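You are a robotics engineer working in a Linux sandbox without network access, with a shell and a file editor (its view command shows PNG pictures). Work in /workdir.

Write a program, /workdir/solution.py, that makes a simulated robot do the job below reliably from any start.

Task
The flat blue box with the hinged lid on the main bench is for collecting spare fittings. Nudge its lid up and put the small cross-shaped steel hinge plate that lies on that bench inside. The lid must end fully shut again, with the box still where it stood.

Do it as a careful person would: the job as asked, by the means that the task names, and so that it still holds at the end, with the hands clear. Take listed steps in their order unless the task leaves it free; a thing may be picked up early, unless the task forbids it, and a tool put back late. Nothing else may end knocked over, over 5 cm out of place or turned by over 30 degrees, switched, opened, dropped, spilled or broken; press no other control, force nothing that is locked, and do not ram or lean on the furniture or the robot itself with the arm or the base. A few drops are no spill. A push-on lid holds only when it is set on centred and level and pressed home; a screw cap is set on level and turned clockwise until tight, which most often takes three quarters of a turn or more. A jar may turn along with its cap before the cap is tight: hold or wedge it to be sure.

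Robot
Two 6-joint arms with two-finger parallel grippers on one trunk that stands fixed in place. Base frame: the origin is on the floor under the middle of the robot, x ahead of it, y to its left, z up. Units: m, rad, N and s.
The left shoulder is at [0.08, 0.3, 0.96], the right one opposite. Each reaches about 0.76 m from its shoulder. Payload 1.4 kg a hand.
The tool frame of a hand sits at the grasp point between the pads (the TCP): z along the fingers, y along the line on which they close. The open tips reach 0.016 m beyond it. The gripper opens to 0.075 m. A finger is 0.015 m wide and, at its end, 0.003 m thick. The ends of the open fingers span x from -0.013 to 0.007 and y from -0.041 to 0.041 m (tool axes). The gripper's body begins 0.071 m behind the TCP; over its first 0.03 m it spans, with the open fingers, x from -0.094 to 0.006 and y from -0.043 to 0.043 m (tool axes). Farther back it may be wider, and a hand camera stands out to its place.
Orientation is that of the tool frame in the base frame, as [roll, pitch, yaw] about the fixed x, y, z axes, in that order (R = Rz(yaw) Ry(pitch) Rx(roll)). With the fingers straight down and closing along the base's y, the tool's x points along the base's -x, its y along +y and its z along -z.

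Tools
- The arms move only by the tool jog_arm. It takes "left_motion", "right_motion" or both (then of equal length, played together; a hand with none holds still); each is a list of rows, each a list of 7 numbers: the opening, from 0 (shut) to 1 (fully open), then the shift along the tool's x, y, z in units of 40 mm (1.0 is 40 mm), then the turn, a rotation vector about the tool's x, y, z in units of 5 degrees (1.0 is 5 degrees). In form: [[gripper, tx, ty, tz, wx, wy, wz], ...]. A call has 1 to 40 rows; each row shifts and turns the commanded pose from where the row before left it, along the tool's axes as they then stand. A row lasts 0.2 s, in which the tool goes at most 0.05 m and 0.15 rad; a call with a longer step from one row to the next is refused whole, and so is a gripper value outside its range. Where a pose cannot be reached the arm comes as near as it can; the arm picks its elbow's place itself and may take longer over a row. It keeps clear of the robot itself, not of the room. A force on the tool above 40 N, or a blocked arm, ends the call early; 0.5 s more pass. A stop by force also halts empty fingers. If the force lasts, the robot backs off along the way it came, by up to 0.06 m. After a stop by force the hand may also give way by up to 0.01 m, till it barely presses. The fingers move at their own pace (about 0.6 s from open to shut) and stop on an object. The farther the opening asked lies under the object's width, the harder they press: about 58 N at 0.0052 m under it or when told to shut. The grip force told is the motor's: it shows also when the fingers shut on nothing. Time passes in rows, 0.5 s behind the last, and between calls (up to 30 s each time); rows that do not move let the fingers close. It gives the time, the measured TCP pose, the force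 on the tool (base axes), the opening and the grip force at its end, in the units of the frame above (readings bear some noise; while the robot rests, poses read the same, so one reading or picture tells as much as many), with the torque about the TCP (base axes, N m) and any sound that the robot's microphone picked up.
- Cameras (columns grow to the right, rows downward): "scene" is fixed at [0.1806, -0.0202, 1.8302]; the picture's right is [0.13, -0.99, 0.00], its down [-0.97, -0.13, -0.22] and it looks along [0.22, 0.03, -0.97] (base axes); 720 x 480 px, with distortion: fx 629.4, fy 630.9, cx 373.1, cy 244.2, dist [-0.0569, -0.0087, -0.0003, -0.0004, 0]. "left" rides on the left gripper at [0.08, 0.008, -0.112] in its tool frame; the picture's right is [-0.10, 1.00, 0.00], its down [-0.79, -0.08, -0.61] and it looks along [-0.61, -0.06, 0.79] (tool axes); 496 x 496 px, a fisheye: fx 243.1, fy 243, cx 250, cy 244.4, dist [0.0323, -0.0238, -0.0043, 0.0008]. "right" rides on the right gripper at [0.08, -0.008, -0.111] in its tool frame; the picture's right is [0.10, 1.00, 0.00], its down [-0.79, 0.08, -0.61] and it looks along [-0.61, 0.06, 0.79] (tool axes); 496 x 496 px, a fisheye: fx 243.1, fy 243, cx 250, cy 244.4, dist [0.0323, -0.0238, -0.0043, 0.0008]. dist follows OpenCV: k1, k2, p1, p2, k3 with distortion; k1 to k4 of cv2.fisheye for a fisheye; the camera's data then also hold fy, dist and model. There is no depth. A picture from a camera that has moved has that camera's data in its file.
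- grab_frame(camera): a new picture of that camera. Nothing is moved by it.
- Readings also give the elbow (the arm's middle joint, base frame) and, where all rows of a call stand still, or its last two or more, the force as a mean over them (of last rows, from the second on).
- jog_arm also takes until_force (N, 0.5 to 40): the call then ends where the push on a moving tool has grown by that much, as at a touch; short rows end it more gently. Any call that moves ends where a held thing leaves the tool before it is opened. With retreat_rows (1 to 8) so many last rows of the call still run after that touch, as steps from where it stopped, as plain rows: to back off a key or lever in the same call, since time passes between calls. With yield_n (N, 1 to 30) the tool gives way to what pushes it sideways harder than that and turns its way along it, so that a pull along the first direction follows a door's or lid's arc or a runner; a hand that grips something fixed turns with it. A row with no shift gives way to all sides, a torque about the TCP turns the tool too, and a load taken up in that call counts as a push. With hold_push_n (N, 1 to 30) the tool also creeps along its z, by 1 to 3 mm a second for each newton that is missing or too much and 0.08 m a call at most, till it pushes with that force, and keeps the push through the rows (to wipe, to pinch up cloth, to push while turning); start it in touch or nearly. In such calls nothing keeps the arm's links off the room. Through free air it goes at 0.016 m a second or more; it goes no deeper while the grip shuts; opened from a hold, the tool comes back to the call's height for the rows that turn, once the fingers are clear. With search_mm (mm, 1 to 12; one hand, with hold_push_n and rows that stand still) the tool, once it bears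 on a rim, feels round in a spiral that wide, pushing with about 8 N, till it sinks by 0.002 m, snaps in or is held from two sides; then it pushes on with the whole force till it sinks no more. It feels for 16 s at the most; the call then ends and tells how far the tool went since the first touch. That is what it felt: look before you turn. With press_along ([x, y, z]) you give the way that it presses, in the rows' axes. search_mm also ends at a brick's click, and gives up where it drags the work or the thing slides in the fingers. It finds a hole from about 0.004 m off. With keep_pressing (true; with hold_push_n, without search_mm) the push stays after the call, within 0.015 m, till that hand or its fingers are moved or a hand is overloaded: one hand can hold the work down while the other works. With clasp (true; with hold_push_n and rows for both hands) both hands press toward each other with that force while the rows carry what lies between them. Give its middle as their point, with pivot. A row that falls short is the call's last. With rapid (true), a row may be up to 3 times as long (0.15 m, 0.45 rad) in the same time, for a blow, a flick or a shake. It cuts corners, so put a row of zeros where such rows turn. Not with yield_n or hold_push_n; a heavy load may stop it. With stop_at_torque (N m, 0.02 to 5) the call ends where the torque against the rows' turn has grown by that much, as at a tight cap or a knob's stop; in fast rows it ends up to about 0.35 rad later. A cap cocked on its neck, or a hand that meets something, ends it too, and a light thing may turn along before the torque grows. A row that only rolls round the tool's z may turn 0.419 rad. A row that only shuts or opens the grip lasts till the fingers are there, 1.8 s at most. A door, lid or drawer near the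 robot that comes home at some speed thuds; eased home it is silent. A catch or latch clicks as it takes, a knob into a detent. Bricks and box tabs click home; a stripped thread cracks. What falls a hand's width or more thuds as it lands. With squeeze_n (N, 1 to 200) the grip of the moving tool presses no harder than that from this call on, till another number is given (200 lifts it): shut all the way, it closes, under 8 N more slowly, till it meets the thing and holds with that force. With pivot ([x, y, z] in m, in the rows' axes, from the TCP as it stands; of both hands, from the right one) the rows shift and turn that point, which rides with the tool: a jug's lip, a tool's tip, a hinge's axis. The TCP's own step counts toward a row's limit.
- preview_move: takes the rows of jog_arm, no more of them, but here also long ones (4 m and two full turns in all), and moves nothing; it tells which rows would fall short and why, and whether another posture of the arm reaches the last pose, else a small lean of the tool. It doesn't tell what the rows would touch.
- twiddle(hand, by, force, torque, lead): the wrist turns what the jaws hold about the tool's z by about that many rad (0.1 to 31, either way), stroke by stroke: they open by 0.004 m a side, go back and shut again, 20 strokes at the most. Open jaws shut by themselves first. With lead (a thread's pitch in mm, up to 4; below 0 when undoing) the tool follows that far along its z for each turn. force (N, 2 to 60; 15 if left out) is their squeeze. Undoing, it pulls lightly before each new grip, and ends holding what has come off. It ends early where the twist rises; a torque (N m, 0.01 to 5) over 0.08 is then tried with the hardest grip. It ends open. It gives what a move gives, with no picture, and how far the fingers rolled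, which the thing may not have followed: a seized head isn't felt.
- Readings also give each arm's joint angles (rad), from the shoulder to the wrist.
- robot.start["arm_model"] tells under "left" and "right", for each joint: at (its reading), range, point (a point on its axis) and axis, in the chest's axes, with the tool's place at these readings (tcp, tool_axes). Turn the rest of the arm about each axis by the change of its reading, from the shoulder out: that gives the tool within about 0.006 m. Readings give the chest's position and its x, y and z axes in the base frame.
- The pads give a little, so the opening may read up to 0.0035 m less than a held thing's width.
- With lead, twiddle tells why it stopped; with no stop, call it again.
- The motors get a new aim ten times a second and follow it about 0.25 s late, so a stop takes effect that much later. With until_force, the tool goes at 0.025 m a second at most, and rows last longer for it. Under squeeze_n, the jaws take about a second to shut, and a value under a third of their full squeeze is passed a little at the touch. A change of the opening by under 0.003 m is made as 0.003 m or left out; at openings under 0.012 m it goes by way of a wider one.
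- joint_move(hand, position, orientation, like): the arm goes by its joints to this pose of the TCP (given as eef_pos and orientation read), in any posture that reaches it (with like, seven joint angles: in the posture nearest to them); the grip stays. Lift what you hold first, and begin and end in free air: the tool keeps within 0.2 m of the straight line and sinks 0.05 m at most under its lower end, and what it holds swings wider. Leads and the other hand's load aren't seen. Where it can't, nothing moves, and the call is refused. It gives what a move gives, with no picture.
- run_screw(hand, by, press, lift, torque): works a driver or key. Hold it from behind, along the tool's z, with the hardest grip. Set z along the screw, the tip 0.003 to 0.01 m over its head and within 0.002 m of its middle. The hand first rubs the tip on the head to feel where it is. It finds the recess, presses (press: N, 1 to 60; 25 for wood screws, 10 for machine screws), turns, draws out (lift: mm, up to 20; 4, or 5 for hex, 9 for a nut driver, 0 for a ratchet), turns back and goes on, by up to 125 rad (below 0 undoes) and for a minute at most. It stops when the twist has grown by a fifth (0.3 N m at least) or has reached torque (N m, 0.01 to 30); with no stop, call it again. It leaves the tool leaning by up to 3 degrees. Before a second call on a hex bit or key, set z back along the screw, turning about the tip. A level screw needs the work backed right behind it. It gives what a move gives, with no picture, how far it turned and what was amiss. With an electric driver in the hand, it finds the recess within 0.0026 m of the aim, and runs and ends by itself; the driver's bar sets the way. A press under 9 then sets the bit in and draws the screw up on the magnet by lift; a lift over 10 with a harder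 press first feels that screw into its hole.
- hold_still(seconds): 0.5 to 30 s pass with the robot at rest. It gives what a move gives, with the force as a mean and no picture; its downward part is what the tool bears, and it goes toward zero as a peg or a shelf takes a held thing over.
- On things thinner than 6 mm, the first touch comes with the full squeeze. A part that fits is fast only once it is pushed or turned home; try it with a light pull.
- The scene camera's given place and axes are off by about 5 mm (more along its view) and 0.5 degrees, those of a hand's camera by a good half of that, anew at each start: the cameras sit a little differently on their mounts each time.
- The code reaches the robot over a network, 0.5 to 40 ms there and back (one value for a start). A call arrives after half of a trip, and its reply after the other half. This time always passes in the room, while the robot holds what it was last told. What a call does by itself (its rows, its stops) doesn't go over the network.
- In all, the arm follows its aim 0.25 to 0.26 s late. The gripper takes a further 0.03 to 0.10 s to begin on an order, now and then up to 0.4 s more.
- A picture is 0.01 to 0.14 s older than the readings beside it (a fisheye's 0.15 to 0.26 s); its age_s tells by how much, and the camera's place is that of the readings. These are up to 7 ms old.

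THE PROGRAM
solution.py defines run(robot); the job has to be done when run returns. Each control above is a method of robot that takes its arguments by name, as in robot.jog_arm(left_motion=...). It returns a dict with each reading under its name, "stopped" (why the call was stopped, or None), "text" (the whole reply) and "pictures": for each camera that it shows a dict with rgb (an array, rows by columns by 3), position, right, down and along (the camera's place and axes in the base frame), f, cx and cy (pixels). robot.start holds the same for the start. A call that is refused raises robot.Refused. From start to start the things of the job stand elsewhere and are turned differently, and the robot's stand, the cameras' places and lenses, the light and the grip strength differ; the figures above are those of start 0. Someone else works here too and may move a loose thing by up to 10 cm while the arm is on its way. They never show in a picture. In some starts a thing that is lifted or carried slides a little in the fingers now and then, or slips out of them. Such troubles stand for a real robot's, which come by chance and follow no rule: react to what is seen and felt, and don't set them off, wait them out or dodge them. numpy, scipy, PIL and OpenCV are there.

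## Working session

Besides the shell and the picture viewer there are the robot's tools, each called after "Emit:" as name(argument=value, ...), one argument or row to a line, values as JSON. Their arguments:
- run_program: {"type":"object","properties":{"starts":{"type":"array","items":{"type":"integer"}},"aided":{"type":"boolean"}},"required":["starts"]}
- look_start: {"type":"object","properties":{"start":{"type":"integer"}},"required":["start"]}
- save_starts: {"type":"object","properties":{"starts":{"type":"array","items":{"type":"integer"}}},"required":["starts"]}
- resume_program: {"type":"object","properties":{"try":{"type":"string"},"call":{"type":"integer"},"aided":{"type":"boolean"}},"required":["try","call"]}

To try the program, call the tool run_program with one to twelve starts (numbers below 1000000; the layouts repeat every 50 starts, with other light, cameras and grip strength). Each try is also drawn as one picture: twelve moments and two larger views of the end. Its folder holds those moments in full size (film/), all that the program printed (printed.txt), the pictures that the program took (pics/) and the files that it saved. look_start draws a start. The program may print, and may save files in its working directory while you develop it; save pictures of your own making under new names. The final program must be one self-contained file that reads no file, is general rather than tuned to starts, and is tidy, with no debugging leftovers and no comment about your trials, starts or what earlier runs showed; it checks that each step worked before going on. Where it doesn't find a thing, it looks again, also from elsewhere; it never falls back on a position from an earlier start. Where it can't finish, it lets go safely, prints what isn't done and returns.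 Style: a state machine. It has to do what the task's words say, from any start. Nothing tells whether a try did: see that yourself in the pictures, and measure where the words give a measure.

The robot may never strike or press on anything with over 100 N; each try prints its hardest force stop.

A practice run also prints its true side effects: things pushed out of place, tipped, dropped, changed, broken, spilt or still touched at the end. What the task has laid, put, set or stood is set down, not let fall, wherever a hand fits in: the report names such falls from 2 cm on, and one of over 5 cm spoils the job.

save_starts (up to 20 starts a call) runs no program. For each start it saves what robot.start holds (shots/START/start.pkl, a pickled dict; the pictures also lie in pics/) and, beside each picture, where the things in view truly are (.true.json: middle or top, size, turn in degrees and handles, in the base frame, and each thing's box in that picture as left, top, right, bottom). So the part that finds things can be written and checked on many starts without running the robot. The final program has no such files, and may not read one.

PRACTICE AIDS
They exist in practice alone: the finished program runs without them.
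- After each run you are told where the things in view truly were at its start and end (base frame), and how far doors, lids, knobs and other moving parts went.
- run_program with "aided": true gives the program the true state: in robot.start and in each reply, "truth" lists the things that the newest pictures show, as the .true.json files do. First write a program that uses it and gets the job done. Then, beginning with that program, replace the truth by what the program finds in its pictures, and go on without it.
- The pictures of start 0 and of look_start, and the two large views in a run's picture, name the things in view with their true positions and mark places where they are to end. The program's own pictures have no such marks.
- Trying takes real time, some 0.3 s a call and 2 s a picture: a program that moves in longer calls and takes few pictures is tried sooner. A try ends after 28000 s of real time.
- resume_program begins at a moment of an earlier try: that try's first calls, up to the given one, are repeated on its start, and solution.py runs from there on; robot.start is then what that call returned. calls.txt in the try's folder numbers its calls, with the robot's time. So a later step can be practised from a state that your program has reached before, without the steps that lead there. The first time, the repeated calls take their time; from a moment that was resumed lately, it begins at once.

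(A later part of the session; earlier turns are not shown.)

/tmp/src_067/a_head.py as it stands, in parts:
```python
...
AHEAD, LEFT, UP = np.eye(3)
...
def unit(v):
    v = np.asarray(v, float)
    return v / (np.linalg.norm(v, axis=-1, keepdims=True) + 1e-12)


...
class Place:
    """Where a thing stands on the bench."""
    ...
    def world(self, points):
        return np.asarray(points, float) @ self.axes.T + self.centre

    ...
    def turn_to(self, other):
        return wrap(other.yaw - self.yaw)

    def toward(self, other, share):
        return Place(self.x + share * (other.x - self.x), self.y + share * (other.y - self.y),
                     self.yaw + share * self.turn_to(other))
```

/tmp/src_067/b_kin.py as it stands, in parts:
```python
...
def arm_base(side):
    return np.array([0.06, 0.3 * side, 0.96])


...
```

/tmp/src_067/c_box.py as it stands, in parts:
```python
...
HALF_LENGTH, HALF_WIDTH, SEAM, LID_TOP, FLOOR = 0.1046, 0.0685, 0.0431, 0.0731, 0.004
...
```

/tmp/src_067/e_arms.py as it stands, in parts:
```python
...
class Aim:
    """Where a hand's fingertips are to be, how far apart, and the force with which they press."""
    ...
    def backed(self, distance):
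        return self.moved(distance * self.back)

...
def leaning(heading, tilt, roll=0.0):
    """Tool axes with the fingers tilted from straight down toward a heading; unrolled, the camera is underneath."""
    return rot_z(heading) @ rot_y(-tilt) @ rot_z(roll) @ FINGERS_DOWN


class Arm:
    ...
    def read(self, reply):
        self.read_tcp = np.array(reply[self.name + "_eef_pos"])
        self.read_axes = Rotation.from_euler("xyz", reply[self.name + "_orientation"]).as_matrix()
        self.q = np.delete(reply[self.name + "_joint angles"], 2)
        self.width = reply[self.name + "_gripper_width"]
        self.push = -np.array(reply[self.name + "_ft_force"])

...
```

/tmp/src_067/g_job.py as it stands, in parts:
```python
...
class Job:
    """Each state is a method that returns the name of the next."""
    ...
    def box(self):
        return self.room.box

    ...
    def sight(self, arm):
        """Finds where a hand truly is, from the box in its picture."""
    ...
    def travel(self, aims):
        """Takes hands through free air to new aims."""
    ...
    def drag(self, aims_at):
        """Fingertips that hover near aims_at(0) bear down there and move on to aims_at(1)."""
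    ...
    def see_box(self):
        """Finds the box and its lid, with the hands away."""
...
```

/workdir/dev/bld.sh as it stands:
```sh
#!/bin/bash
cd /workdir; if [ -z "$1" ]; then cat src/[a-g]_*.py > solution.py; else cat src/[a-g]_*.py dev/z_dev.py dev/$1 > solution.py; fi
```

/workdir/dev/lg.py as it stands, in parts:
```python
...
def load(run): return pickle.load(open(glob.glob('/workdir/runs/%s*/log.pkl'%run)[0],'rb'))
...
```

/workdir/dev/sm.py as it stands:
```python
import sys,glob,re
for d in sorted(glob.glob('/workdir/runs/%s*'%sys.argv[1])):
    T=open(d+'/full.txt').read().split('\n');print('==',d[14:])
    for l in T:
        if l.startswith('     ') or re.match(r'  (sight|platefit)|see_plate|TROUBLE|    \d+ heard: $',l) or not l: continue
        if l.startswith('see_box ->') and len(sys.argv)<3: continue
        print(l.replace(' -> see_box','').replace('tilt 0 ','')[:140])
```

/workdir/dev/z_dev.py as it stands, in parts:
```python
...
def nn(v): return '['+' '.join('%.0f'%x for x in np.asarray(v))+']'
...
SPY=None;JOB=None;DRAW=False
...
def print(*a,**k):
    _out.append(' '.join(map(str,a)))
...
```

```bash
cd /workdir; cat dev/sl.py dev/lg.py; python dev/sl.py 067 | cut -c1-200
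```

```text
import sys;sys.path.insert(0,'/workdir/dev')
from lg import *
for d in sorted(sum([glob.glob('/workdir/runs/%s*'%p) for p in sys.argv[1:]],[])):
    try: L=pickle.load(open(d+'/log.pkl','rb'))
    except Exception as e: continue
    print('==',d[14:]);seg=[]
    def st(o):
        T=[];t=[];F=[]
        for h in SIDES:
            R=Rotation.from_euler('xyz',o[h+'_orientation']).as_matrix();T.append(np.array(o[h+'_eef_pos'])+R@TIP);t.append(np.degrees(np.arccos(-R[2,2])));F.append(-o[h+'_ft_force'][2])
        return np.array(T),t,F,tbox(o.get('truth'))
    for i,(n,k,o) in enumerate(L):
        on=False
        if n=='jog_arm' and 'left_motion' in k and 'right_motion' in k and o['left_gripper_width']<.01:
            s=st(o);on=s[3] is not None and (abs(s[0][:,2]-.956)<.012).all() and max(s[2])<-4
        if on: seg.append((i,s))
        elif seg:
            if len(seg)>1:
                a,b=seg[0][1],seg[-1][1];B0,B1=a[3][0],b[3][0]
                ang=lambda T:np.arctan2(*(T[0]-T[1])[1::-1])
                mid=a[0].mean(0);carried=B1.world(B0.local(mid))-mid
                print('%3d r%3.0f tilt %s F %s  turn %5.1f -> %5.1f  shift %s -> %s  at %s slip %s %s'%(seg[0][0],np.linalg.norm(a[0][0]-a[0][1])*500,nn(a[1]),nn(np.mean([s[2] for _,s in seg],0)),np.degrees(wrap(ang(b[0])-ang(a[0]))),np.degrees(B0.turn_to(B1)),mm((b[0].mean(0)-mid)[:2]),mm(carried[:2]),fp(B0),*['%.0f'%(1e3*np.linalg.norm((B1.local(b[0][j])-B0.local(a[0][j]))[:2])) for j in (0,1)]))
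            seg=[]
import sys,pickle,glob,numpy as np
exec(''.join(open(f).read() for f in sorted(glob.glob('/workdir/src/[a-f]_*.py'))))
np.set_printoptions(precision=3,suppress=True,linewidth=200)
def load(run): return pickle.load(open(glob.glob('/workdir/runs/%s*/log.pkl'%run)[0],'rb'))
def mm(v): return '['+' '.join('%4.0f'%x for x in np.asarray(v)*1e3)+']'
def nn(v): return '['+' '.join('%3.0f'%x for x in np.asarray(v))+']'
def tbox(T):
    g=lambda n:next((x for x in T or [] if x['name']==n and 'centre' in x),None)
    B,L=g('lunch box'),g('lunch box lid')
    if not B or not L: return None
    d=np.array(L['pivot'])-B['centre'];y=np.arctan2(-d[1],-d[0])-np.pi/2;ax=L['axis'];y2=np.arctan2(ax[1],ax[0])
    return Place(*B['centre'][:2],y+wrap(y2-y,np.pi)),L.get('now')
def tplate(T):
    P=next((x for x in T or [] if x['name']=='hinge plate' and 'centre' in x),None);return P and P['centre']
def fp(b): return 'None' if b is None else '(%.0f %.0f %.1f)'%(b.x*1e3,b.y*1e3,np.degrees(wrap(b.yaw)))
def show(L,a,b,hands=('left','right')):
    for i in range(a,b):
        n,k,o=L[i];s='%d %s'%(i,n[:4])
        if n=='grab_frame': print(s,k['camera']);continue
        for h in hands:
            R=Rotation.from_euler('xyz',o[h+'_orientation']).as_matrix();tip=np.array(o[h+'_eef_pos'])+R@TIP
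            s+=' |%s%s t%2.0f F%s'%('*' if h+'_motion' in k else ' ',mm(tip-[0,0,.88]),np.degrees(np.arccos(-R[2,2])),nn(-np.array(o[h+'_ft_force'])))
        t=tbox(o.get('truth'));p=tplate(o.get('truth'))
        print(s,len(k.get('left_motion',k.get('right_motion',[]))),t and fp(t[0]),t and t[1],p and mm(np.array(p)-[0,0,.88]),'STOP' if o['stopped'] else '')
if __name__=='__main__':
    show(load(sys.argv[1]),int(sys.argv[2]),int(sys.argv[3]),sys.argv[4:] or ("left","right"))
== 067_start0
 68 r 76 tilt [ 41  23] F [ -6  -8]  turn   0.5 ->   0.0  shift [  -0   -2] -> [   0    0]  at (482 16 -79.6) slip 3 1
 80 r 76 tilt [ 34  35] F [ -9 -11]  turn  62.4 ->  53.5  shift [   5    1] -> [   5    5]  at (482 16 -79.6) slip 15 9
100 r 76 tilt [ 44  38] F [ -9  -9]  turn  57.2 ->  52.1  shift [ -13  -18] -> [ -14  -14]  at (484 21 -26.1) slip 11 10
115 r 78 tilt [ 34  36] F [ -9  -9]  turn  70.1 ->  61.7  shift [   4    3] -> [   2    6]  at (480 16 26.1) slip 13 13
310 r 78 tilt [ 33  35] F [-10  -7]  turn -61.2 -> -55.3  shift [  -1   -4] -> [  -3   -9]  at (488 23 86.0) slip 9 11
334 r 75 tilt [ 42  42] F [ -8  -7]  turn -54.5 -> -51.1  shift [  -9   15] -> [ -11   12]  at (486 10 30.7) slip 11 11
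350 r 81 tilt [ 38  38] F [ -8  -9]  turn -65.1 -> -57.5  shift [   3   -0] -> [  -1   -4]  at (480 12 -20.4) slip 15 10
373 r 78 tilt [ 40  23] F [-10  -9]  turn  -6.3 ->  -6.4  shift [  13 -157] -> [  14 -155]  at (481 8 -78.5) slip 2 2
== 067_start13
 49 r 75 tilt [ 37  31] F [ -9 -10]  turn   1.1 ->   2.6  shift [   9  136] -> [   9  133]  at (467 -135 65.7) slip 2 6
 66 r 73 tilt [ 32  33] F [ -9 -11]  turn  25.1 ->  21.1  shift [  -3    2] -> [  -5    3]  at (476 -2 68.3) slip 4 7
282 r 71 tilt [ 33  32] F [-12  -9]  turn -30.5 -> -26.2  shift [   0   11] -> [   3    7]  at (477 -10 89.4) slip 3 10
301 r 73 tilt [ 38  32] F [-11 -10]  turn   0.7 ->  -0.5  shift [ -12 -137] -> [ -11 -133]  at (481 -3 63.2) slip 2 6
322 r 75 tilt [ 38  19] F [-10 -10]  turn   3.0 ->   2.6  shift [  -2    1] -> [  -2    2]  at (470 -136 62.7) slip 1 1
== 067_start17
 13 r 82 tilt [ 28  29] F [ -8  -9]  turn  -0.8 ->   0.0  shift [ -51  -66] -> [ -48  -66]  at (533 -53 96.3) slip 1 4
 76 r 82 tilt [ 28  20] F [-10  -7]  turn  -4.0 ->  -4.0  shift [   2   90] -> [   3   88]  at (485 -119 96.3) slip 2 3
 81 r 81 tilt [ 32  21] F [ -8  -7]  turn   0.7 ->   0.0  shift [   0   -3] -> [   0    0]  at (486 1 90.0) slip 3 3
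258 r 84 tilt [ 28  29] F [-12 -10]  turn   9.9 ->  10.3  shift [  58  -50] -> [  59  -50]  at (479 -1 87.7) slip 1 2
280 r 84 tilt [ 28  29] F [-10  -9]  turn  -3.4 ->  -2.9  shift [  -2   -4] -> [  -2   -4]  at (538 -51 98.0) slip 2 1
== 067_start2
 13 r 79 tilt [ 37  35] F [ -8  -8]  turn   0.2 ->  -0.1  shift [ -91  -63] -> [ -90  -62]  at (583 -60 -80.2) slip 1 1
 69 r 78 tilt [ 31  21] F [-10  -9]  turn   3.1 ->   3.6  shift [   3  121] -> [   3  121]  at (493 -122 -80.3) slip 1 1
 93 r 78 tilt [ 31  36] F [ -8 -11]  turn  58.7 ->  53.2  shift [  -3   -0] -> [  -3    4]  at (496 -1 -76.7) slip 11 6
114 r 78 tilt [ 41  30] F [ -8  -9]  turn  57.5 ->  51.6  shift [   7   -5] -> [   7   -3]  at (490 3 -23.0) slip 8 9
135 r 79 tilt [ 30  36] F [ -7  -9]  turn  63.2 ->  56.8  shift [  -3   -2] -> [  -3    0]  at (496 3 28.6) slip 9 9
156 r 78 tilt [ 23  29] F [-10  -9]  turn   3.7 ->   3.4  shift [   3   -7] -> [   3   -6]  at (492 6 85.4) slip 1 1
402 r 79 tilt [ 31  36] F [-10  -8]  turn -63.5 -> -58.7  shift [   2   -1] -> [   1   -6]  at (495 2 88.9) slip 7 10
422 r 73 tilt [ 37  40] F [ -9  -9]  turn -54.9 -> -50.1  shift [ -11   19] -> [ -14   16]  at (496 -7 30.2) slip 11 4
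441 r 81 tilt [ 36  36] F [ -9  -8]  turn -63.1 -> -59.1  shift [   1   -0] -> [  -3   -5]  at (494 -5 -19.9) slip 10 9
458 r 80 tilt [ 37  36] F [-11  -8]  turn  -1.6 ->  -1.8  shift [  96  -52] -> [  97  -50]  at (492 -11 -79.0) slip 2 2
478 r 78 tilt [ 37  36] F [ -8 -10]  turn   1.6 ->   1.2  shift [  -8    2] -> [  -7    3]  at (590 -62 -80.3) slip 2 1
== 067_start26
 54 r 80 tilt [ 35  35] F [-10  -9]  turn -51.4 -> -50.7  shift [   1   -3] -> [  -2   -8]  at (518 6 -123.5) slip 6 7
 76 r 81 tilt [ 34  39] F [ -9  -8]  turn -48.5 -> -47.9  shift [   2    6] -> [   1    1]  at (516 -4 -174.2) slip 4 6
100 r 79 tilt [ 35  35] F [-11  -7]  turn -51.0 -> -49.0  shift [   0    3] -> [  -2   -1]  at (516 -3 137.8) slip 6 6
289 r 82 tilt [ 35  35] F [ -8 -10]  turn  51.0 ->  50.1  shift [  -5   13] -> [  -7   18]  at (522 -7 87.7) slip 7 4
308 r 81 tilt [ 34  40] F [ -8 -10]  turn  50.3 ->  49.1  shift [   4  -11] -> [   0   -6]  at (514 12 137.8) slip 7 5
331 r 81 tilt [ 35  34] F [ -8  -8]  turn  50.4 ->  49.6  shift [   5    0] -> [   2    3]  at (514 7 -173.1) slip 4 5
351 r 75 tilt [ 40  35] F [-10  -9]  turn  -2.5 ->  -2.5  shift [  85  -58] -> [  86  -59]  at (514 12 -123.5) slip 1 1
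== 067_start30
 84 r 80 tilt [ 34  40] F [ -8  -9]  turn -39.4 -> -36.9  shift [  -2   -0] -> [  -1   -4]  at (519 -5 160.1) slip 3 8
105 r 79 tilt [ 35  39] F [ -9  -8]  turn -39.3 -> -36.4  shift [  -1    6] -> [   0    2]  at (517 -9 123.5) slip 4 8
== 067_start322
 48 r 77 tilt [ 31  30] F [-10  -8]  turn   8.9 ->   8.6  shift [ -18   63] -> [ -17   63]  at (536 -60 83.1) slip 2 1
235 r 74 tilt [ 36  35] F [ -7 -13]  turn   0.3 ->   0.0  shift [  -1    1] -> [   0    0]  at (525 3 91.1) slip 2 1
254 r 80 tilt [ 32  29] F [-11  -9]  turn -10.3 -> -10.3  shift [  16  -66] -> [  17  -65]  at (525 3 91.1) slip 3 1
275 r 78 tilt [ 32  29] F [ -9 -11]  turn   3.0 ->   2.8  shift [  -1    3] -> [  -1    4]  at (543 -63 80.8) slip 1 1
== 067_start34
 48 r 80 tilt [ 43  42] F [-10 -11]  turn   1.5 ->   0.0  shift [ -10  -11] -> [   0    0]  at (652 60 94.6) slip 23 6
 62 r 81 tilt [ 42  43] F [-11 -10]  turn   0.2 ->   0.0  shift [  -7   -9] -> [   0    0]  at (654 61 94.6) slip 20 5
 76 r 84 tilt [ 43  42] F [-10 -11]  turn  -1.1 ->   0.0  shift [  -5   -9] -> [   0    0]  at (656 61 94.0) slip 20 4
 91 r 83 tilt [ 44  43] F [-12 -10]  turn  -0.9 ->   0.0  shift [  -4  -10] -> [   0    0]  at (666 60 92.9) slip 23 3
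== 067_start372
 62 r 77 tilt [ 32  30] F [-10  -8]  turn   9.1 ->   8.6  shift [ -23   62] -> [ -21   62]  at (536 -60 83.1) slip 2 1
247 r 71 tilt [ 31  35] F [ -6 -10]  turn   0.1 ->   0.0  shift [   0   -0] -> [   0    0]  at (521 11 90.6) slip 0 0
264 r 80 tilt [ 32  30] F [-11  -9]  turn -10.0 ->  -9.8  shift [  19  -76] -> [  20  -75]  at (521 9 91.1) slip 1 2
284 r 77 tilt [ 32  30] F [ -8 -11]  turn   3.0 ->   2.9  shift [  -2    5] -> [  -2    6]  at (541 -67 81.4) slip 1 2
== 067_start45
 55 r 82 tilt [ 36  39] F [-13  -7]  turn   2.5 ->   1.8  shift [   3    6] -> [   3    2]  at (508 -207 5.1) slip 3 6
 90 r 72 tilt [ 32  39] F [ -7  -9]  turn   0.4 ->  -1.7  shift [  -8  139] -> [  -4  136]  at (489 -140 8.6) slip 6 6
153 r 79 tilt [ 25  39] F [ -7 -11]  turn  67.5 ->  61.8  shift [  24   27] -> [  17   26]  at (466 -30 24.8) slip 5 14
174 r 77 tilt [ 27  26] F [-12  -7]  turn   3.4 ->   3.4  shift [  -0  -11] -> [  -0  -11]  at (483 4 86.6) slip 1 1
368 r 78 tilt [ 26  30] F [-10  -9]  turn   0.7 ->   1.7  shift [ -12  -51] -> [ -13  -51]  at (497 39 90.0) slip 3 1
387 r 72 tilt [ 26  36] F [-14 -15]  turn  -1.5 ->   0.0  shift [  -2   -0] -> [   0    0]  at (484 -12 91.7) slip 1 4
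412 r 79 tilt [ 26  39] F [-11 -11]  turn  -8.6 ->  -6.3  shift [   4    0] -> [   6   -1]  at (484 -12 91.7) slip 2 5
415 r 80 tilt [ 27  42] F [ -9  -8]  turn  -0.5 ->  -0.8  shift [  -2   -1] -> [  -1    0]  at (491 -11 48.7) slip 2 1
433 r 81 tilt [ 32  40] F [ -8 -12]  turn  -6.1 ->  -4.9  shift [   6   -0] -> [   8   -1]  at (490 -11 47.8) slip 2 4
452 r 75 tilt [ 35  39] F [ -9  -9]  turn  -1.6 ->   2.3  shift [  15 -134] -> [  14 -130]  at (489 -11 7.5) slip 2 9
459 r 77 tilt [ 38  41] F [-12  -6]  turn   1.7 ->   1.1  shift [   3   -1] -> [   1   -3]  at (505 -201 7.5) slip 3 3
476 r 79 tilt [ 37  40] F [-12  -9]  turn  -1.5 ->  -1.8  shift [   5   -6] -> [   6   -5]  at (507 -205 9.8) slip 2 1
== 067_start49
 80 r 76 tilt [ 43  29] F [ -8 -12]  turn   0.1 ->   0.3  shift [ -55   64] -> [ -53   63]  at (535 -63 27.8) slip 2 2
 97 r 75 tilt [ 31  36] F [ -9 -10]  turn  67.8 ->  59.6  shift [   4    1] -> [   3    5]  at (482 0 28.1) slip 13 10
307 r 68 tilt [ 29  29] F [ -8  -9]  turn   0.8 ->   0.0  shift [  -1    0] -> [   1    0]  at (490 -6 88.3) slip 3 1
326 r 76 tilt [ 32  35] F [-12  -8]  turn -39.7 -> -33.9  shift [  -5    2] -> [  -7   -1]  at (491 -6 88.3) slip 8 8
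347 r 75 tilt [ 37  29] F [-10 -10]  turn -43.1 -> -38.7  shift [   2    8] -> [  -1    6]  at (485 -7 54.4) slip 8 6
368 r 76 tilt [ 42  39] F [-10  -6]  turn   3.3 ->   3.6  shift [  73 -107] -> [  75 -104]  at (486 0 15.7) slip 3 3
== 067_start9
 54 r 77 tilt [ 39  41] F [ -8  -9]  turn   1.3 ->   0.6  shift [-101   29] -> [ -99   28]  at (611 -32 -89.4) slip 3 2
 72 r 82 tilt [ 35  38] F [ -9 -10]  turn  60.7 ->  59.5  shift [   5    0] -> [  -2    4]  at (513 -4 -88.9) slip 8 7
 91 r 80 tilt [ 33  41] F [ -8 -10]  turn  44.4 ->  43.8  shift [   4   -4] -> [   2   -1]  at (513 2 -29.4) slip 5 4
109 r 83 tilt [ 35  36] F [ -9 -10]  turn  40.4 ->  38.7  shift [   3    1] -> [  -1    4]  at (516 1 14.5) slip 4 7
128 r 82 tilt [ 34  37] F [ -9 -11]  turn  40.3 ->  39.2  shift [   0   -8] -> [  -4   -5]  at (516 6 53.1) slip 4 6
300 r 82 tilt [ 35  37] F [ -9 -10]  turn  61.5 ->  59.7  shift [   5   -7] -> [  -1   -4]  at (512 3 91.7) slip 8 7
317 r 74 tilt [ 39  37] F [-10  -9]  turn  60.1 ->  57.5  shift [  -3  -12] -> [  -9   -9]  at (514 2 151.9) slip 5 10
332 r 83 tilt [ 36  36] F [ -9 -10]  turn  63.1 ->  60.8  shift [   6   -3] -> [  -1    2]  at (510 3 -151.4) slip 8 10
349 r 80 tilt [ 39  41] F [ -9  -9]  turn   0.6 ->   0.6  shift [ 105  -38] -> [ 105  -37]  at (512 5 -90.6) slip 1 2
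371 r 78 tilt [ 39  41] F [ -8  -8]  turn   0.7 ->   1.7  shift [ -10    1] -> [ -10    1]  at (618 -32 -90.0) slip 2 1
```

```bash
cd /workdir; python dev/lg.py 067_start34 41 54 | cut -c1-220; grep -n "sight" runs/067_start34/full.txt | tail -9; sed -n 1,40p src/b_kin.py
```

```text
41 jog_ |*[ 300  468  122] t14 F[ -6  -3  -3] | [ 290 -477  118] t14 F[ -1   2  -0] 13 None None [ 508  219    4] 
42 grab scene
43 jog_ |*[ 648  142  128] t44 F[ -4   0  -2] |*[ 601  -23  113] t43 F[  9   5   3] 24 (649 60 94.6) -0.0 [ 508  219    4] 
44 grab left
45 grab right
46 jog_ |*[ 660  138  107] t45 F[  1  -0  -1] |*[ 614  -19   84] t42 F[ 10   4   3] 3 (649 60 94.6) -0.0 [ 508  219    4] 
47 jog_ |*[ 662  135   84] t43 F[ -2  -0  -2] |*[ 617  -19   79] t42 F[  6   2   1] 1 (649 60 94.6) -0.0 [ 508  219    4] 
48 jog_ |*[ 664  136   76] t43 F[  0   0 -10] |*[ 618  -18   74] t42 F[ -3  -2 -12] 5 (652 60 94.6) -0.0 [ 508  219    4] 
49 jog_ |*[ 650  117   76] t46 F[ -9   2 -10] |*[ 613  -21   74] t46 F[ -6  -3 -10] 3 (652 60 94.6) -0.0 [ 508  219    4] 
50 jog_ |*[ 612  107   76] t46 F[ -5   2 -10] |*[ 530  -60    8] t32 F[ -7  -2  -1] 4 (652 60 94.6) -0.0 [ 508  219    4] 
51 jog_ |*[ 622  103   76] t45 F[  3  -1  -7] |*[ 504  -74   13] t32 F[ -7  -3  -0] 3 (652 60 94.6) -0.0 [ 508  219    4] 
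52 jog_ |*[ 624  102   78] t44 F[ 12  -5   3] |*[ 507  -74    4] t42 F[ -5  -3   0] 6 (652 60 94.6) -0.0 [ 508  219    4] 
53 jog_ |*[ 610  106   88] t41 F[ -0  -1   2] |*[ 494  -80   33] t42 F[ -0   0   3] 3 (652 60 94.6) -0.0 [ 508  219    4] 
3:  sight 5 left [-6 8 3] [ 1.8 -0.6  0.8] m146/128+18
13:  sight 44 left [-5 7 -0] [ 1.9 -0.6 -0. ] m154/155+8
14:  sight 45 right [-9 4 2] [ 1.1  0.1 -2. ] m182/182+15
19:  sight 58 left [-4 6 0] [ 1.7 -0.8  0. ] m155/154+9
20:  sight 59 right [-9 4 4] [ 1.2  0.  -1.8] m182/176+16
25:  sight 72 left [-5 2 -0] [ 1.9 -0.7 -0.3] m158/155+10
26:  sight 73 right [-8 4 2] [ 1.1  0.3 -1.9] m185/179+15
31:  sight 87 left [-4 5 -0] [ 2.1 -0.9  0.2] m163/160+9
32:  sight 88 right [-9 4 2] [ 1.1  0.1 -2. ] m178/172+14
# ---------------------------------------------------------------- the arms' build

FINGERS_DOWN = np.diag([-1.0, 1.0, -1.0])
JOINT_LOW = np.array([-2.583, -1.536, 0.035, -1.536, 0.035, -2.059])
JOINT_HIGH = np.array([3.019, 2.059, 3.054, 1.536, 3.107, 2.059])
LEAST_BEND = 0.25                           # a straighter arm may flip its elbow
STIFFNESS = np.array([68.0, 64.0, 66.0, 12.3, 11.3, 10.4])     # N m / rad, with the links' give
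UPPER_ARM, FOREARM, WRIST_LINK = 0.264, np.array([0.245, 0.0, 0.06]), 0.074
WRIST_TO_TCP = np.array([0.044, 0.0, 0.1663])
SIDES = {"left": 1, "right": -1}


def arm_base(side):
    return np.array([0.06, 0.3 * side, 0.96])


def forward(side, q):
    """TCP, tool axes and the places of shoulder, elbow and both wrist joints."""
    swing = rot_z(-side * q[0])
    shoulder = arm_base(side) + swing @ [0.02, 0, 0]
    elbow = shoulder + swing @ rot_y(q[1]) @ [0, 0, UPPER_ARM]
    pitch_joint = elbow + swing @ rot_y(q[1] + q[2] - np.pi / 2) @ FOREARM
    pitch = swing @ rot_y(q[1] + q[2] + q[3] - np.pi)
    wrist = pitch_joint + pitch @ [0, 0, -WRIST_LINK]
    axes = pitch @ rot_x(side * (q[4] - np.pi / 2)) @ rot_z(side * q[5]) @ FINGERS_DOWN
    return wrist + axes @ WRIST_TO_TCP, axes, (shoulder, elbow, pitch_joint, wrist)


def inverse(side, tcp, axes):
    """Joint angles for a pose, and their margin to the limits (below 0: out of reach)."""
    wrist = tcp - axes @ WRIST_TO_TCP - arm_base(side)
    swing = np.arctan2(wrist[1], wrist[0])
    m = rot_z(-swing) @ axes @ FINGERS_DOWN
    lean = np.arcsin(np.clip(-m[1, 2], -1, 1))
    pitch, roll = np.arctan2(m[0, 2], m[2, 2]), np.arctan2(m[1, 0], m[1, 1])
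    out = np.hypot(wrist[0], wrist[1]) - 0.02 + WRIST_LINK * np.sin(pitch)
    high = wrist[2] + WRIST_LINK * np.cos(pitch)
    forearm = np.linalg.norm(FOREARM)
    cosine = (out ** 2 + high ** 2 - UPPER_ARM ** 2 - forearm ** 2) / (2 * UPPER_ARM * forearm)
    stretch = 0.5 * np.arccos(cosine) if abs(cosine) < 1 else 1 - abs(cosine)
```

```bash
cd /workdir; cat > dev/x3.py <<'E'
DRAW=False
def main(robot):
    j=Job(robot);j.start();j.see_box();arm=j.rig.right
    home=j.box
    for roll,tilt in [(0,36),(90,25),(90,35),(90,42),(110,36),(45,40),(45,48),(45,53),(-90,35),(90,50),(0,47)]:
        out=[]
        for sign in (-1,1):
            start=j.box=None if False else j.box
    
E
cat > dev/x3.py <<'E'
DRAW=False
def main(robot):
    j=Job(robot);j.start();j.see_box();arm=j.rig.right
    home=j.box;off=home.centre-SPY.box().centre
    reach=unit((home.centre-arm_base(-1))*[1,1,0]);heading=np.arctan2(reach[1],reach[0])
    for roll,tilt in [(0,36),(90,25),(90,35),(90,42),(110,36),(45,40),(45,48),(45,53),(-90,35),(90,50),(0,47)]:
        axes=leaning(heading,np.radians(tilt),np.radians(roll));res=[]
        for shift in (-0.03,0.0):
            b0=SPY.box();start=Place(*(b0.centre+off)[:2],j.box.yaw+b0.turn_to(b0));j.room.box=start=replace(start,yaw=b0.yaw)
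            end=Place(*(home.centre+shift*reach)[:2],start.yaw)
            aims_at=lambda s:{arm:Aim(start.toward(end,s).world(LID_TOP*UP),axes)}
            try:
                if shift:
                    j.travel({arm:aims_at(0)[arm].backed(0.04)})
                    with suppress(Trouble): j.sight(arm)
                n=len(SPY.log);j.drag(aims_at)
                ts=[np.degrees(np.arccos(-Rotation.from_euler('xyz',o['right_orientation']).as_matrix()[2,2])) for _,_,o in SPY.log[n:] if o['right_ft_force'][2]>5]
                b1=SPY.box();res.append('want %.0f got %.0f yaw %.1f t%s'%((end.centre-start.centre)@reach*1e3,(b1.centre-b0.centre)@reach*1e3,np.degrees(b0.turn_to(b1)),nn(ts)))
            except Exception as e: res.append(repr(e)[:80])
        builtins.print(roll,tilt,*res,sep=' | ')
E
dev/bld.sh x3.py
```

```text
(no output)
```

Emit:
run_program(
  starts=[322],
  aided=true,
)

```text
start 322: the program crashed; ended at 4 s after 3 calls; force stops 0; side effects: none; picture: runs/068_start322/film.png
truly, at the start (base frame, m): hinge plate middle [0.598, 0.165, 0.884], turned 180.0 degrees; round knob middle [0.635, -0.258, 0.892], turned 90.0 degrees; lunch box middle [0.536, -0.06, 0.901], turned -97.0 degrees; lunch box lid middle [0.533, -0.06, 0.947], turned to -0.0 degrees (shut 0.0, open 105.0); freshly glued block middle [0.51, 0.69, 0.905], turned -88.0 degrees; filled trim board middle [0.8, -0.35, 0.889], turned -88.0 degrees; freshly glued block middle [0.57, 0.69, 0.905], turned -90.0 degrees; dark pine sample middle [0.675, 0.64, 0.89], turned -87.0 degrees; mitred return piece middle [0.77, -0.55, 0.889], turned -90.0 degrees
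truly, at the end (base frame, m): hinge plate middle [0.598, 0.165, 0.884], turned 180.0 degrees; freshly glued block middle [0.51, 0.69, 0.905], turned -88.0 degrees; freshly glued block middle [0.57, 0.69, 0.905], turned -90.0 degrees; freshly filled sample board middle [0.55, -0.73, 0.889], turned -93.0 degrees; round knob middle [0.635, -0.258, 0.892], turned 90.0 degrees; dark pine sample middle [0.675, 0.64, 0.89], turned -87.0 degrees
truly, parts that move: lunch box lid turns from 0 (shut) to 105 (open) degrees: -0 at the start, -0 to -0 on the way, -0 at the end
end #3 t4  plate [0.598, 0.165, 0.884] t0 cpu 0
Traceback (most recent call last):
  File "solution.py", line 1828, in run
    try: _run2(robot)
         ~~~~~^^^^^^^
  File "solution.py", line 1813, in run
    try: main(SPY)
         ~~~~^^^^^
  File "solution.py", line 1835, in main
    home=j.box;off=home.centre-SPY.box().centre
                               ^^^^^^^^^^^^^^^^
AttributeError: 'NoneType' object has no attribute 'centre'
```

```bash
cd /workdir; python - <<'E'
s=open('dev/x3.py').read()
s=s.replace("    j=Job(robot);j.start()","""    def TB():
        for _,_,o in SPY.log[::-1]:
            SPY.truth=o.get('truth');b=SPY.box()
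            if b: return b
    j=Job(robot);j.start()""").replace("SPY.box().centre","TB().centre").replace("b0=SPY.box()","b0=TB()").replace("b1=SPY.box()","b1=TB()")
open('dev/x3.py','w').write(s)
E
dev/bld.sh x3.py
```

```text
(no output)
```

Emit:
run_program(
  starts=[322],
  aided=true,
)

```text
start 322: the program ran to its end; ended at 277 s after 262 calls; force stops 0; side effects: none; picture: runs/069_start322/film.png
truly, at the start (base frame, m): hinge plate middle [0.598, 0.165, 0.884], turned 180.0 degrees; round knob middle [0.635, -0.258, 0.892], turned 90.0 degrees; lunch box middle [0.536, -0.06, 0.901], turned -97.0 degrees; lunch box lid middle [0.533, -0.06, 0.947], turned to -0.0 degrees (shut 0.0, open 105.0); freshly glued block middle [0.51, 0.69, 0.905], turned -88.0 degrees; filled trim board middle [0.8, -0.35, 0.889], turned -88.0 degrees; freshly glued block middle [0.57, 0.69, 0.905], turned -90.0 degrees; dark pine sample middle [0.675, 0.64, 0.89], turned -87.0 degrees; mitred return piece middle [0.77, -0.55, 0.889], turned -90.0 degrees
truly, at the end (base frame, m): hinge plate middle [0.598, 0.165, 0.884], turned 180.0 degrees; lunch box lid middle [0.521, -0.064, 0.947], turned to -0.0 degrees (shut 0.0, open 105.0); lunch box middle [0.524, -0.065, 0.902], turned -100.0 degrees; round knob middle [0.635, -0.258, 0.892], turned 90.0 degrees; marked drawer front middle [0.84, -0.03, 0.901], turned -90.0 degrees; freshly glued block middle [0.51, 0.69, 0.905], turned -88.0 degrees; freshly glued block middle [0.57, 0.69, 0.905], turned -90.0 degrees; filled trim board middle [0.8, -0.35, 0.889], turned -88.0 degrees; dark pine sample middle [0.675, 0.64, 0.89], turned -87.0 degrees
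truly, parts that move: lunch box lid turns from 0 (shut) to 105 (open) degrees: -0 at the start, -0 to -0 on the way, -0 at the end
0 | 36 | want -30 got -24 yaw 0.0 t[35 38 38] | want 24 got 26 yaw 0.0 t[35 36 36 36]
90 | 25 | want -32 got -25 yaw 0.0 t[24 28 27 27 25] | want 22 got 28 yaw -0.6 t[22 23 22 22 24]
90 | 35 | want -35 got -32 yaw 0.0 t[34 37 37 37 37 35] | want 27 got 30 yaw -0.6 t[35 35 35 35 35]
90 | 42 | want -33 got -16 yaw 0.6 t[42 44 44 43] | want 13 got 17 yaw -1.1 t[42 43 43 43]
110 | 36 | want -34 got -28 yaw 0.0 t[36 38 38 36] | want 24 got 26 yaw 0.0 t[35 36 36]
45 | 40 | want -32 got -24 yaw 0.0 t[39 43 43 43 40] | want 22 got 25 yaw -0.6 t[39 39 38 38 40]
45 | 48 | want -33 got 0 yaw 0.0 t[50 51 51 50] | want -3 got 0 yaw 0.0 t[49 49 50 50 50]
45 | 53 | want -33 got -5 yaw 0.0 t[53 55 55 55 54] | want 2 got 0 yaw 0.0 t[53 53 53 54 54 54 54 54]
-90 | 35 | want -28 got -21 yaw -0.6 t[34 37 37 37 35] | want 24 got 24 yaw 0.6 t[36 36 35 35]
90 | 50 | want -30 got -26 yaw 0.0 t[50 52 52 52 51] | want 26 got 13 yaw -1.2 t[50 51 51 51 50]
0 | 47 | want -17 got 0 yaw 0.0 t[49 49 49 48] | want 13 got 0 yaw 0.0 t[48 49 49]
end #262 t277 true (524 -65 79.6) lid -0.0 tilt 0 plate [0.598, 0.165,
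```

```bash
cd /workdir; ls runs/069_start322; python dev/sm.py 067_start45 | cut -c1-150 | grep -v "^  touch\|^  gap"; python dev/lg.py 067_start45 48 62 | cut -c1-200
```

```text
calls.txt
film
film.png
full.txt
log.pkl
pics
printed.txt
solution.py
== 067_start45
pick_plate -> put_plate #27 t30 true (508 -207 5.1) lid -0.0 plate [0.473, -0.082, 0.933] t1
put_plate #43 t50 true (508 -207 5.1) lid -0.0 plate [0.451, 0.22, 0.884] t0
  slide (508 -201 4.7) -> (480 0 4.7) l[-72 36] t40 r[72 -36] t36
!! 57 stopped in row 5 (left hand): the arm was blocked (hand on something outside); the commanded pose is []
bring_box #61 t75 true (505 -153 12.1) lid -0.0 plate [0.451, 0.22, 0.884] t0
  slide (505 -146 11.9) -> (480 0 11.9) l[-72 36] t36 r[72 -36] t40
!! 74 stopped in row 3 (left hand): the arm was blocked (hand on something outside); the commanded pose is []
bring_box #80 t104 true (489 -140 8.6) lid -0.0 plate [0.451, 0.22, 0.884] t0
  slide (489 -134 8.3) -> (480 0 8.3) l[-72 36] t36 r[72 -36] t36
bring_box #103 t137 true (486 -4 6.9) lid -0.0 plate [0.451, 0.22, 0.884] t0
  slide (487 1 6.8) -> (480 0 48.4) l[79 19] t36 r[-79 -19] t30
!! 117 stopped in row 4 (left hand): the arm was blocked (hand on something outside); the commanded pose is []
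bring_box #123 t167 true (481 -13 26.1) lid -0.0 plate [0.451, 0.22, 0.884] t0
  slide (499 31 25.6) -> (480 0 25.6) l[72 36] t30 r[-72 -36] t30
!! 139 stopped in row 2 (left hand): the arm was blocked (hand on something outside); the commanded pose is []
bring_box #145 t197 true (466 -30 24.8) lid -0.0 plate [0.451, 0.22, 0.884] t0
  slide (466 -25 24.6) -> (480 0 90.0) l[79 19] t30 r[-79 -19] t36
bring_box #165 t226 true (483 4 86.6) lid -0.0 plate [0.451, 0.22, 0.884] t0
  slide (484 9 86.2) -> (480 0 90.0) l[79 19] t30 r[-79 -19] t22
bring_box #184 t252 true (483 -7 -270.0) lid -0.0 plate [0.451, 0.22, 0.884] t0
unlatch #213 t287 true (486 -9 -270.6) lid 2.6 plate [0.451, 0.219, 0.884] t0
raise_lid #260 t340 true (490 -8 87.7) lid 105.0 plate [0.451, 0.22, 0.884] t0
pick_plate -> put_plate #294 t375 true (490 -8 87.7) lid 105.0 plate [0.452, 0.219, 0.903] t2
put_plate #319 t398 true (494 -5 87.7) lid 105.0 plate [0.482, -0.01, 0.888] t0
!! 320 None ['left hand out of reach, approached as far as the arm can: row 23 (row 23: joint 4 at its end (1 is at the shoulder); short by 
lower_lid #358 t438 true (496 39 -270.0) lid 2.6 plate [0.485, 0.035, 0.888] t0
  slide (497 44 89.5) -> (480 0 90.0) l[79 19] t30 r[-79 -19] t30
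    368 heard: click
press_lid #379 t464 true (484 -12 -268.3) lid -0.0 tilt 0
press_lid #402 t502 true (484 -12 -268.3) lid -0.0 tilt 0
  slide (485 -7 91.3) -> (480 0 48.0) l[79 19] t30 r[-79 -19] t36
return_box #423 t529 true (490 -11 47.8) lid -0.0 tilt 0
  slide (490 -6 47.3) -> (480 0 4.7) l[72 36] t36 r[-72 -36] t36
return_box #443 t554 true (489 -11 7.5) lid -0.0 tilt 0
  slide (489 -6 7.4) -> (508 -201 4.7) l[-72 36] t40 r[72 -36] t36
return_box #467 t585 true (504 -203 8.0) lid -0.0 tilt 0
  slide (504 -197 7.9) -> (508 -201 4.7) l[-72 36] t40 r[72 -36] t36
return_box #486 t613 true (512 -209 8.0) lid -0.0 tilt 0
Done: the plate is in the box, which is shut and stands where it stood.
end #488 t619 true (512 -209 8.0) lid -0.0 cpu 42
48 grab right
49 jog_ |*[ 432 -162   86] t37 F[  1  -0  -1] |*[ 581 -240   94] t39 F[ -2  -0  -1] 3 (508 -207 5.1) -0.0 [ 451  220    4] 
50 jog_ |*[ 435 -166   71] t37 F[  0   0  -0] | [ 581 -240   94] t39 F[ -2   1  -2] 1 (508 -207 5.1) -0.0 [ 451  220    4] 
51 jog_ |*[ 434 -165   65] t36 F[  5  -7   2] | [ 581 -240   94] t39 F[ -2  -0  -1] 1 (508 -207 5.1) -0.0 [ 451  220    4] 
52 jog_ |*[ 438 -168   77] t38 F[ -4   5  -4] | [ 581 -240   94] t39 F[ -2   0  -0] 1 (508 -207 5.1) -0.0 [ 451  220    4] 
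53 jog_ |*[ 435 -165   73] t37 F[ -6   7  -5] | [ 581 -240   94] t39 F[ -2   0  -0] 1 (508 -207 5.1) -0.0 [ 451  220    4] 
54 jog_ |*[ 434 -164   71] t36 F[ -5   7  -6] | [ 581 -240   94] t39 F[ -3   0  -0] 1 (508 -207 5.1) -0.0 [ 451  220    4] 
55 jog_ |*[ 434 -163   68] t36 F[ -0   0 -13] |*[ 578 -240   84] t39 F[  8   0  -6] 5 (508 -207 5.1) -0.0 [ 451  220    4] 
56 jog_ |*[ 437 -162   68] t36 F[  0   3 -14] |*[ 581 -230   85] t38 F[ -0   3  -9] 3 (511 -205 6.9) -0.0 [ 451  220    4] 
57 jog_ |*[ 441 -142   74] t42 F[  3  -3   2] |*[ 594 -170   93] t43 F[  1   0  -0] 5 (516 -160 17.5) -0.0 [ 451  220    4] STOP
58 jog_ |*[ 433 -128   67] t33 F[  8  -9 -10] |*[ 587 -170   85] t39 F[  5   0  -8] 5 (514 -157 16.3) -0.0 [ 451  220    4] 
59 jog_ |*[ 434 -128   68] t36 F[ -6   7  -7] |*[ 587 -169   89] t40 F[ -2   0  -3] 3 (514 -157 16.3) -0.0 [ 451  220    4] 
60 jog_ |*[ 416 -106   69] t30 F[ -1   1   2] |*[ 574 -175  103] t38 F[ -0  -1   2] 3 (505 -153 12.1) -0.0 [ 451  220    4] 
61 jog_ |*[ 423 -117  100] t35 F[  4  -6   5] |*[ 579 -176  120] t40 F[ -9  -2  -4] 1 (505 -153 12.1) -0.0 [ 451  220    4] 
```

```bash
cd /workdir; cat > /tmp/t2.py <<'E'
import sys;sys.path.insert(0,'/workdir/dev')
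from lg import *
L=load('067_start45')
print(L[57][2]['text'][:1500])
for i in list(range(44,62))+list(range(112,120))+list(range(134,141))+[319,320,321,322,323]:
    n,k,o=L[i]
    if n=='grab_frame':continue
    r=np.array(k.get('left_motion',[[0]*7]))
    print(i,n,np.array(o['left_joint angles']).round(2),'rows',len(r),'sum',(r[:,1:4].sum(0)*40).round(),(r[:,4:].sum(0)*5).round(),'t',o['time_s'])
E
python /tmp/t2.py; grep -n "sight" runs/067_start45/full.txt | grep left | head -12
```

```text
time_s: 70.7
left_eef_pos: [0.4343, -0.1333, 0.966]
left_orientation: [-3.025, 0.726, 2.41]
left_ft_force: [-3.4, 3.2, -1.9]
left_wrist_torque: [-0.18, -0.01, 0.0]
left_gripper_width: 0.0
left_grasp_force: 42.7
left_joint angles: [0.84, 0.714, 0.0, 1.04, 0.654, 1.525, 0.08]
left_elbow: [0.1892, 0.1572, 1.16]
right_eef_pos: [0.5842, -0.175, 0.9843]
right_orientation: [-3.005, 0.735, -2.414]
right_ft_force: [-0.8, -0.2, 0.3]
right_wrist_torque: [-0.03, -0.12, -0.04]
right_gripper_width: 0.0
right_grasp_force: 36.4
right_joint angles: [0.197, 0.557, 0.0, 1.223, 0.644, 1.351, -0.394]
right_elbow: [0.2159, -0.269, 1.184]
left joints allow a turn about the tool's z of: [2.094, -1.92]
right joints allow a turn about the tool's z of: [2.443, -1.571]
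chest position: [-0.0, 0.0001, 0.96]
chest axes: [[1.0, 0.0001, 0.0], [-0.0001, 1.0, 0.0], [0.0, 0.0, 1.0]]
stops so far: 1
stopped in row 5 (left hand): the arm was blocked (hand on something outside); the commanded pose is now the measured one
44 jog_arm [-0.58  0.07  0.    1.64  1.25  1.65  0.09] rows 10 sum [ 77. 283. -87.] [-21.  21. -42.] t 52.1
46 jog_arm [0.9  0.93 0.   0.47 1.09 1.61 0.13] rows 30 sum [-167. -699.   81.] [ 40. -26.  72.] t 60.9
49 jog_arm [0.9  0.97 0.   0.49 1.04 1.64 0.12] rows 3 sum [ 6.  4. 26.] [-2.  0.  1.] t 62.3
50 jog_arm [0.91 0.99 0.   0.5  1.01 1.64 0.12] rows 1 sum [ 8. -0. 15.] [-0.  1.  0.] t 63.0
51 jog_arm [0.91 1.02 0.   0.46 1.04 1.64 0.12] rows 1 sum [3. 0. 0.] [ 0.  1. -0.] t 63.7
52 jog_arm [0.9  1.   0.   0.48 1.01 1.64 0.12] rows 1 sum [-1.  0. -3.] [ 0. -0. -0.] t 64.4
53 jog_arm [0.91 1.   0.   0.48 1.03 1.64 0.12] rows 1 sum [9. 0. 2.] [-0.  2.  0.] t 65.1
54 jog_arm [0.91 1.01 0.   0.47 1.04 1.64 0.12] rows 1 sum [4. 1. 2.] [ 0.  1. -0.] t 66.0
55 jog_arm [0.91 1.   0.   0.48 1.03 1.65 0.12] rows 5 sum [47.  2. 42.] [-1.  9.  1.] t 67.6
56 jog_arm [0.89 0.99 0.   0.52 1.01 1.6  0.11] rows 3 sum [-2. 16. -5.] [ 0.  0. -0.] t 68.7
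57 jog_arm [0.84 0.71 0.   1.04 0.65 1.52 0.08] rows 5 sum [ 33.  31. -19.] [ 1. -0. -0.] t 70.7
58 jog_arm [0.86 0.84 0.   0.78 0.95 1.62 0.08] rows 5 sum [68.  4. 36.] [-6. 19.  1.] t 72.2
59 jog_arm [0.86 0.76 0.   0.94 0.81 1.62 0.08] rows 3 sum [-31.   2. -40.] [ 1. -9. -0.] t 73.3
60 jog_arm [0.86 0.76 0.   0.89 0.97 1.62 0.08] rows 3 sum [ -9.  -0. -34.] [-0. -0.  0.] t 74.5
61 jog_arm [0.86 0.73 0.   0.84 0.96 1.62 0.08] rows 1 sum [-28.  -4. -20.] [ 1. -6. -0.] t 75.2
112 jog_arm [ 0.43  1.02  0.    0.43  1.23  1.33 -0.27] rows 1 sum [ 1. -5. -4.] [0. 1. 0.] t 153.8
113 jog_arm [ 0.44  0.95  0.    0.52  1.13  1.33 -0.27] rows 1 sum [ 1. -1. 12.] [ 0. -0.  0.] t 154.6
114 jog_arm [ 0.44  1.    0.    0.46  1.19  1.33 -0.28] rows 1 sum [ 2. -5. -7.] [0. 1. 0.] t 155.3
115 jog_arm [ 0.44  0.98  0.    0.52  1.17  1.33 -0.28] rows 5 sum [38.  5. 46.] [ 1.  8. -2.] t 156.8
116 jog_arm [ 0.42  0.95  0.    0.58  1.13  1.29 -0.28] rows 3 sum [ 5.  9. -9.] [ 0. -0. -0.] t 158.0
117 jog_arm [ 0.4   0.68  0.    1.11  0.65  1.25 -0.32] rows 4 sum [ 48.  -5. -18.] [ 0. -0. -0.] t 159.8
118 jog_arm [ 0.42  0.99  0.    0.53  1.26  1.3  -0.28] rows 9 sum [ 92. -25.  73.] [  7.  30. -10.] t 162.2
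119 jog_arm [ 0.42  0.76  0.    0.86  0.94  1.3  -0.28] rows 3 sum [ -7. -16. -49.] [-1. -7.  2.] t 163.3
134 jog_arm [0.4  0.91 0.   0.59 1.21 1.56 0.01] rows 1 sum [ 2. -3. -4.] [0. 1. 0.] t 184.4
135 jog_arm [0.4  0.85 0.   0.71 1.14 1.57 0.02] rows 5 sum [37.  7. 42.] [-0.  8. -1.] t 186.1
136 jog_arm [0.42 0.82 0.   0.78 1.09 1.61 0.03] rows 2 sum [  7. -18.  -0.] [-1.  0.  0.] t 187.0
137 jog_arm [0.49 0.8  0.   0.83 1.02 1.65 0.09] rows 3 sum [  9. -32.   0.] [-1.  0.  0.] t 188.1
138 jog_arm [0.49 0.74 0.   0.96 0.91 1.66 0.1 ] rows 2 sum [14. -3. -4.] [-0. -0.  0.] t 189.1
139 jog_arm [0.5  0.68 0.   1.06 0.8  1.68 0.11] rows 2 sum [13. -2. -4.] [-0. -0.  0.] t 190.5
140 jog_arm [0.48 0.92 0.   0.61 1.2  1.59 0.09] rows 8 sum [ 78. -16.  68.] [ 6. 28.  1.] t 192.6
319 jog_arm [0.64 0.98 0.   0.48 1.36 1.74 0.38] rows 1 sum [-1. -2. -0.] [ 0. -0. -0.] t 398.1
320 jog_arm [-0.46  0.25  0.    1.13  1.52  1.73  0.11] rows 28 sum [ 79. 552. -45.] [-20.  11. -49.] t 403.4
321 joint_move [-0.58  0.07  0.    1.62  1.19  1.7   0.09] rows 1 sum [0 0 0] [0 0 0] t 404.4
323 jog_arm [-0.04  0.81  0.    1.01  0.88  0.86  1.69] rows 18 sum [ 107. -319.  182.] [ 31.  38. -63.] t 409.7
3:  sight 5 left [-9 9 7] [-0.5 -4.8 -1.4] m101/83+18
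13:  sight 47 left [-12 7 7] [-2.4 -3.5 -1.8] m138/125+19
20:  sight 65 left [-7 5 22] [-4.  -5.  -1.6] m139/131+10
27:  sight 84 left [-9 6 9] [-2.4 -3.4 -1.9] m123/114+13
33:  sight 107 left [-5 4 35] [-1.7 -9.  -1.4] m160/157+3
40:  sight 127 left [-0 2 30] [-2.  -7.8 -2.3] m142/137+6
47:  sight 149 left [-3 10 7] [-1.8 -4.5 -2.1] m241/225+16
53:  sight 169 left [-1 7 10] [-1.3 -5.3 -1.7] m115/106+9
58:  sight 188 left [-14 7 16] [ 0.1 -5.9 -2. ] m113/106+10
60:  sight 194 left [-17 6 20] [-0.2 -5.8 -2.2] m172/170+6
83:  sight 219 left [-17 9 15] [ 0.4 -6.5 -1.9] m137/116+22
85:  sight 223 left [-18 8 17] [-0.  -6.4 -2.1] m180/163+19
```

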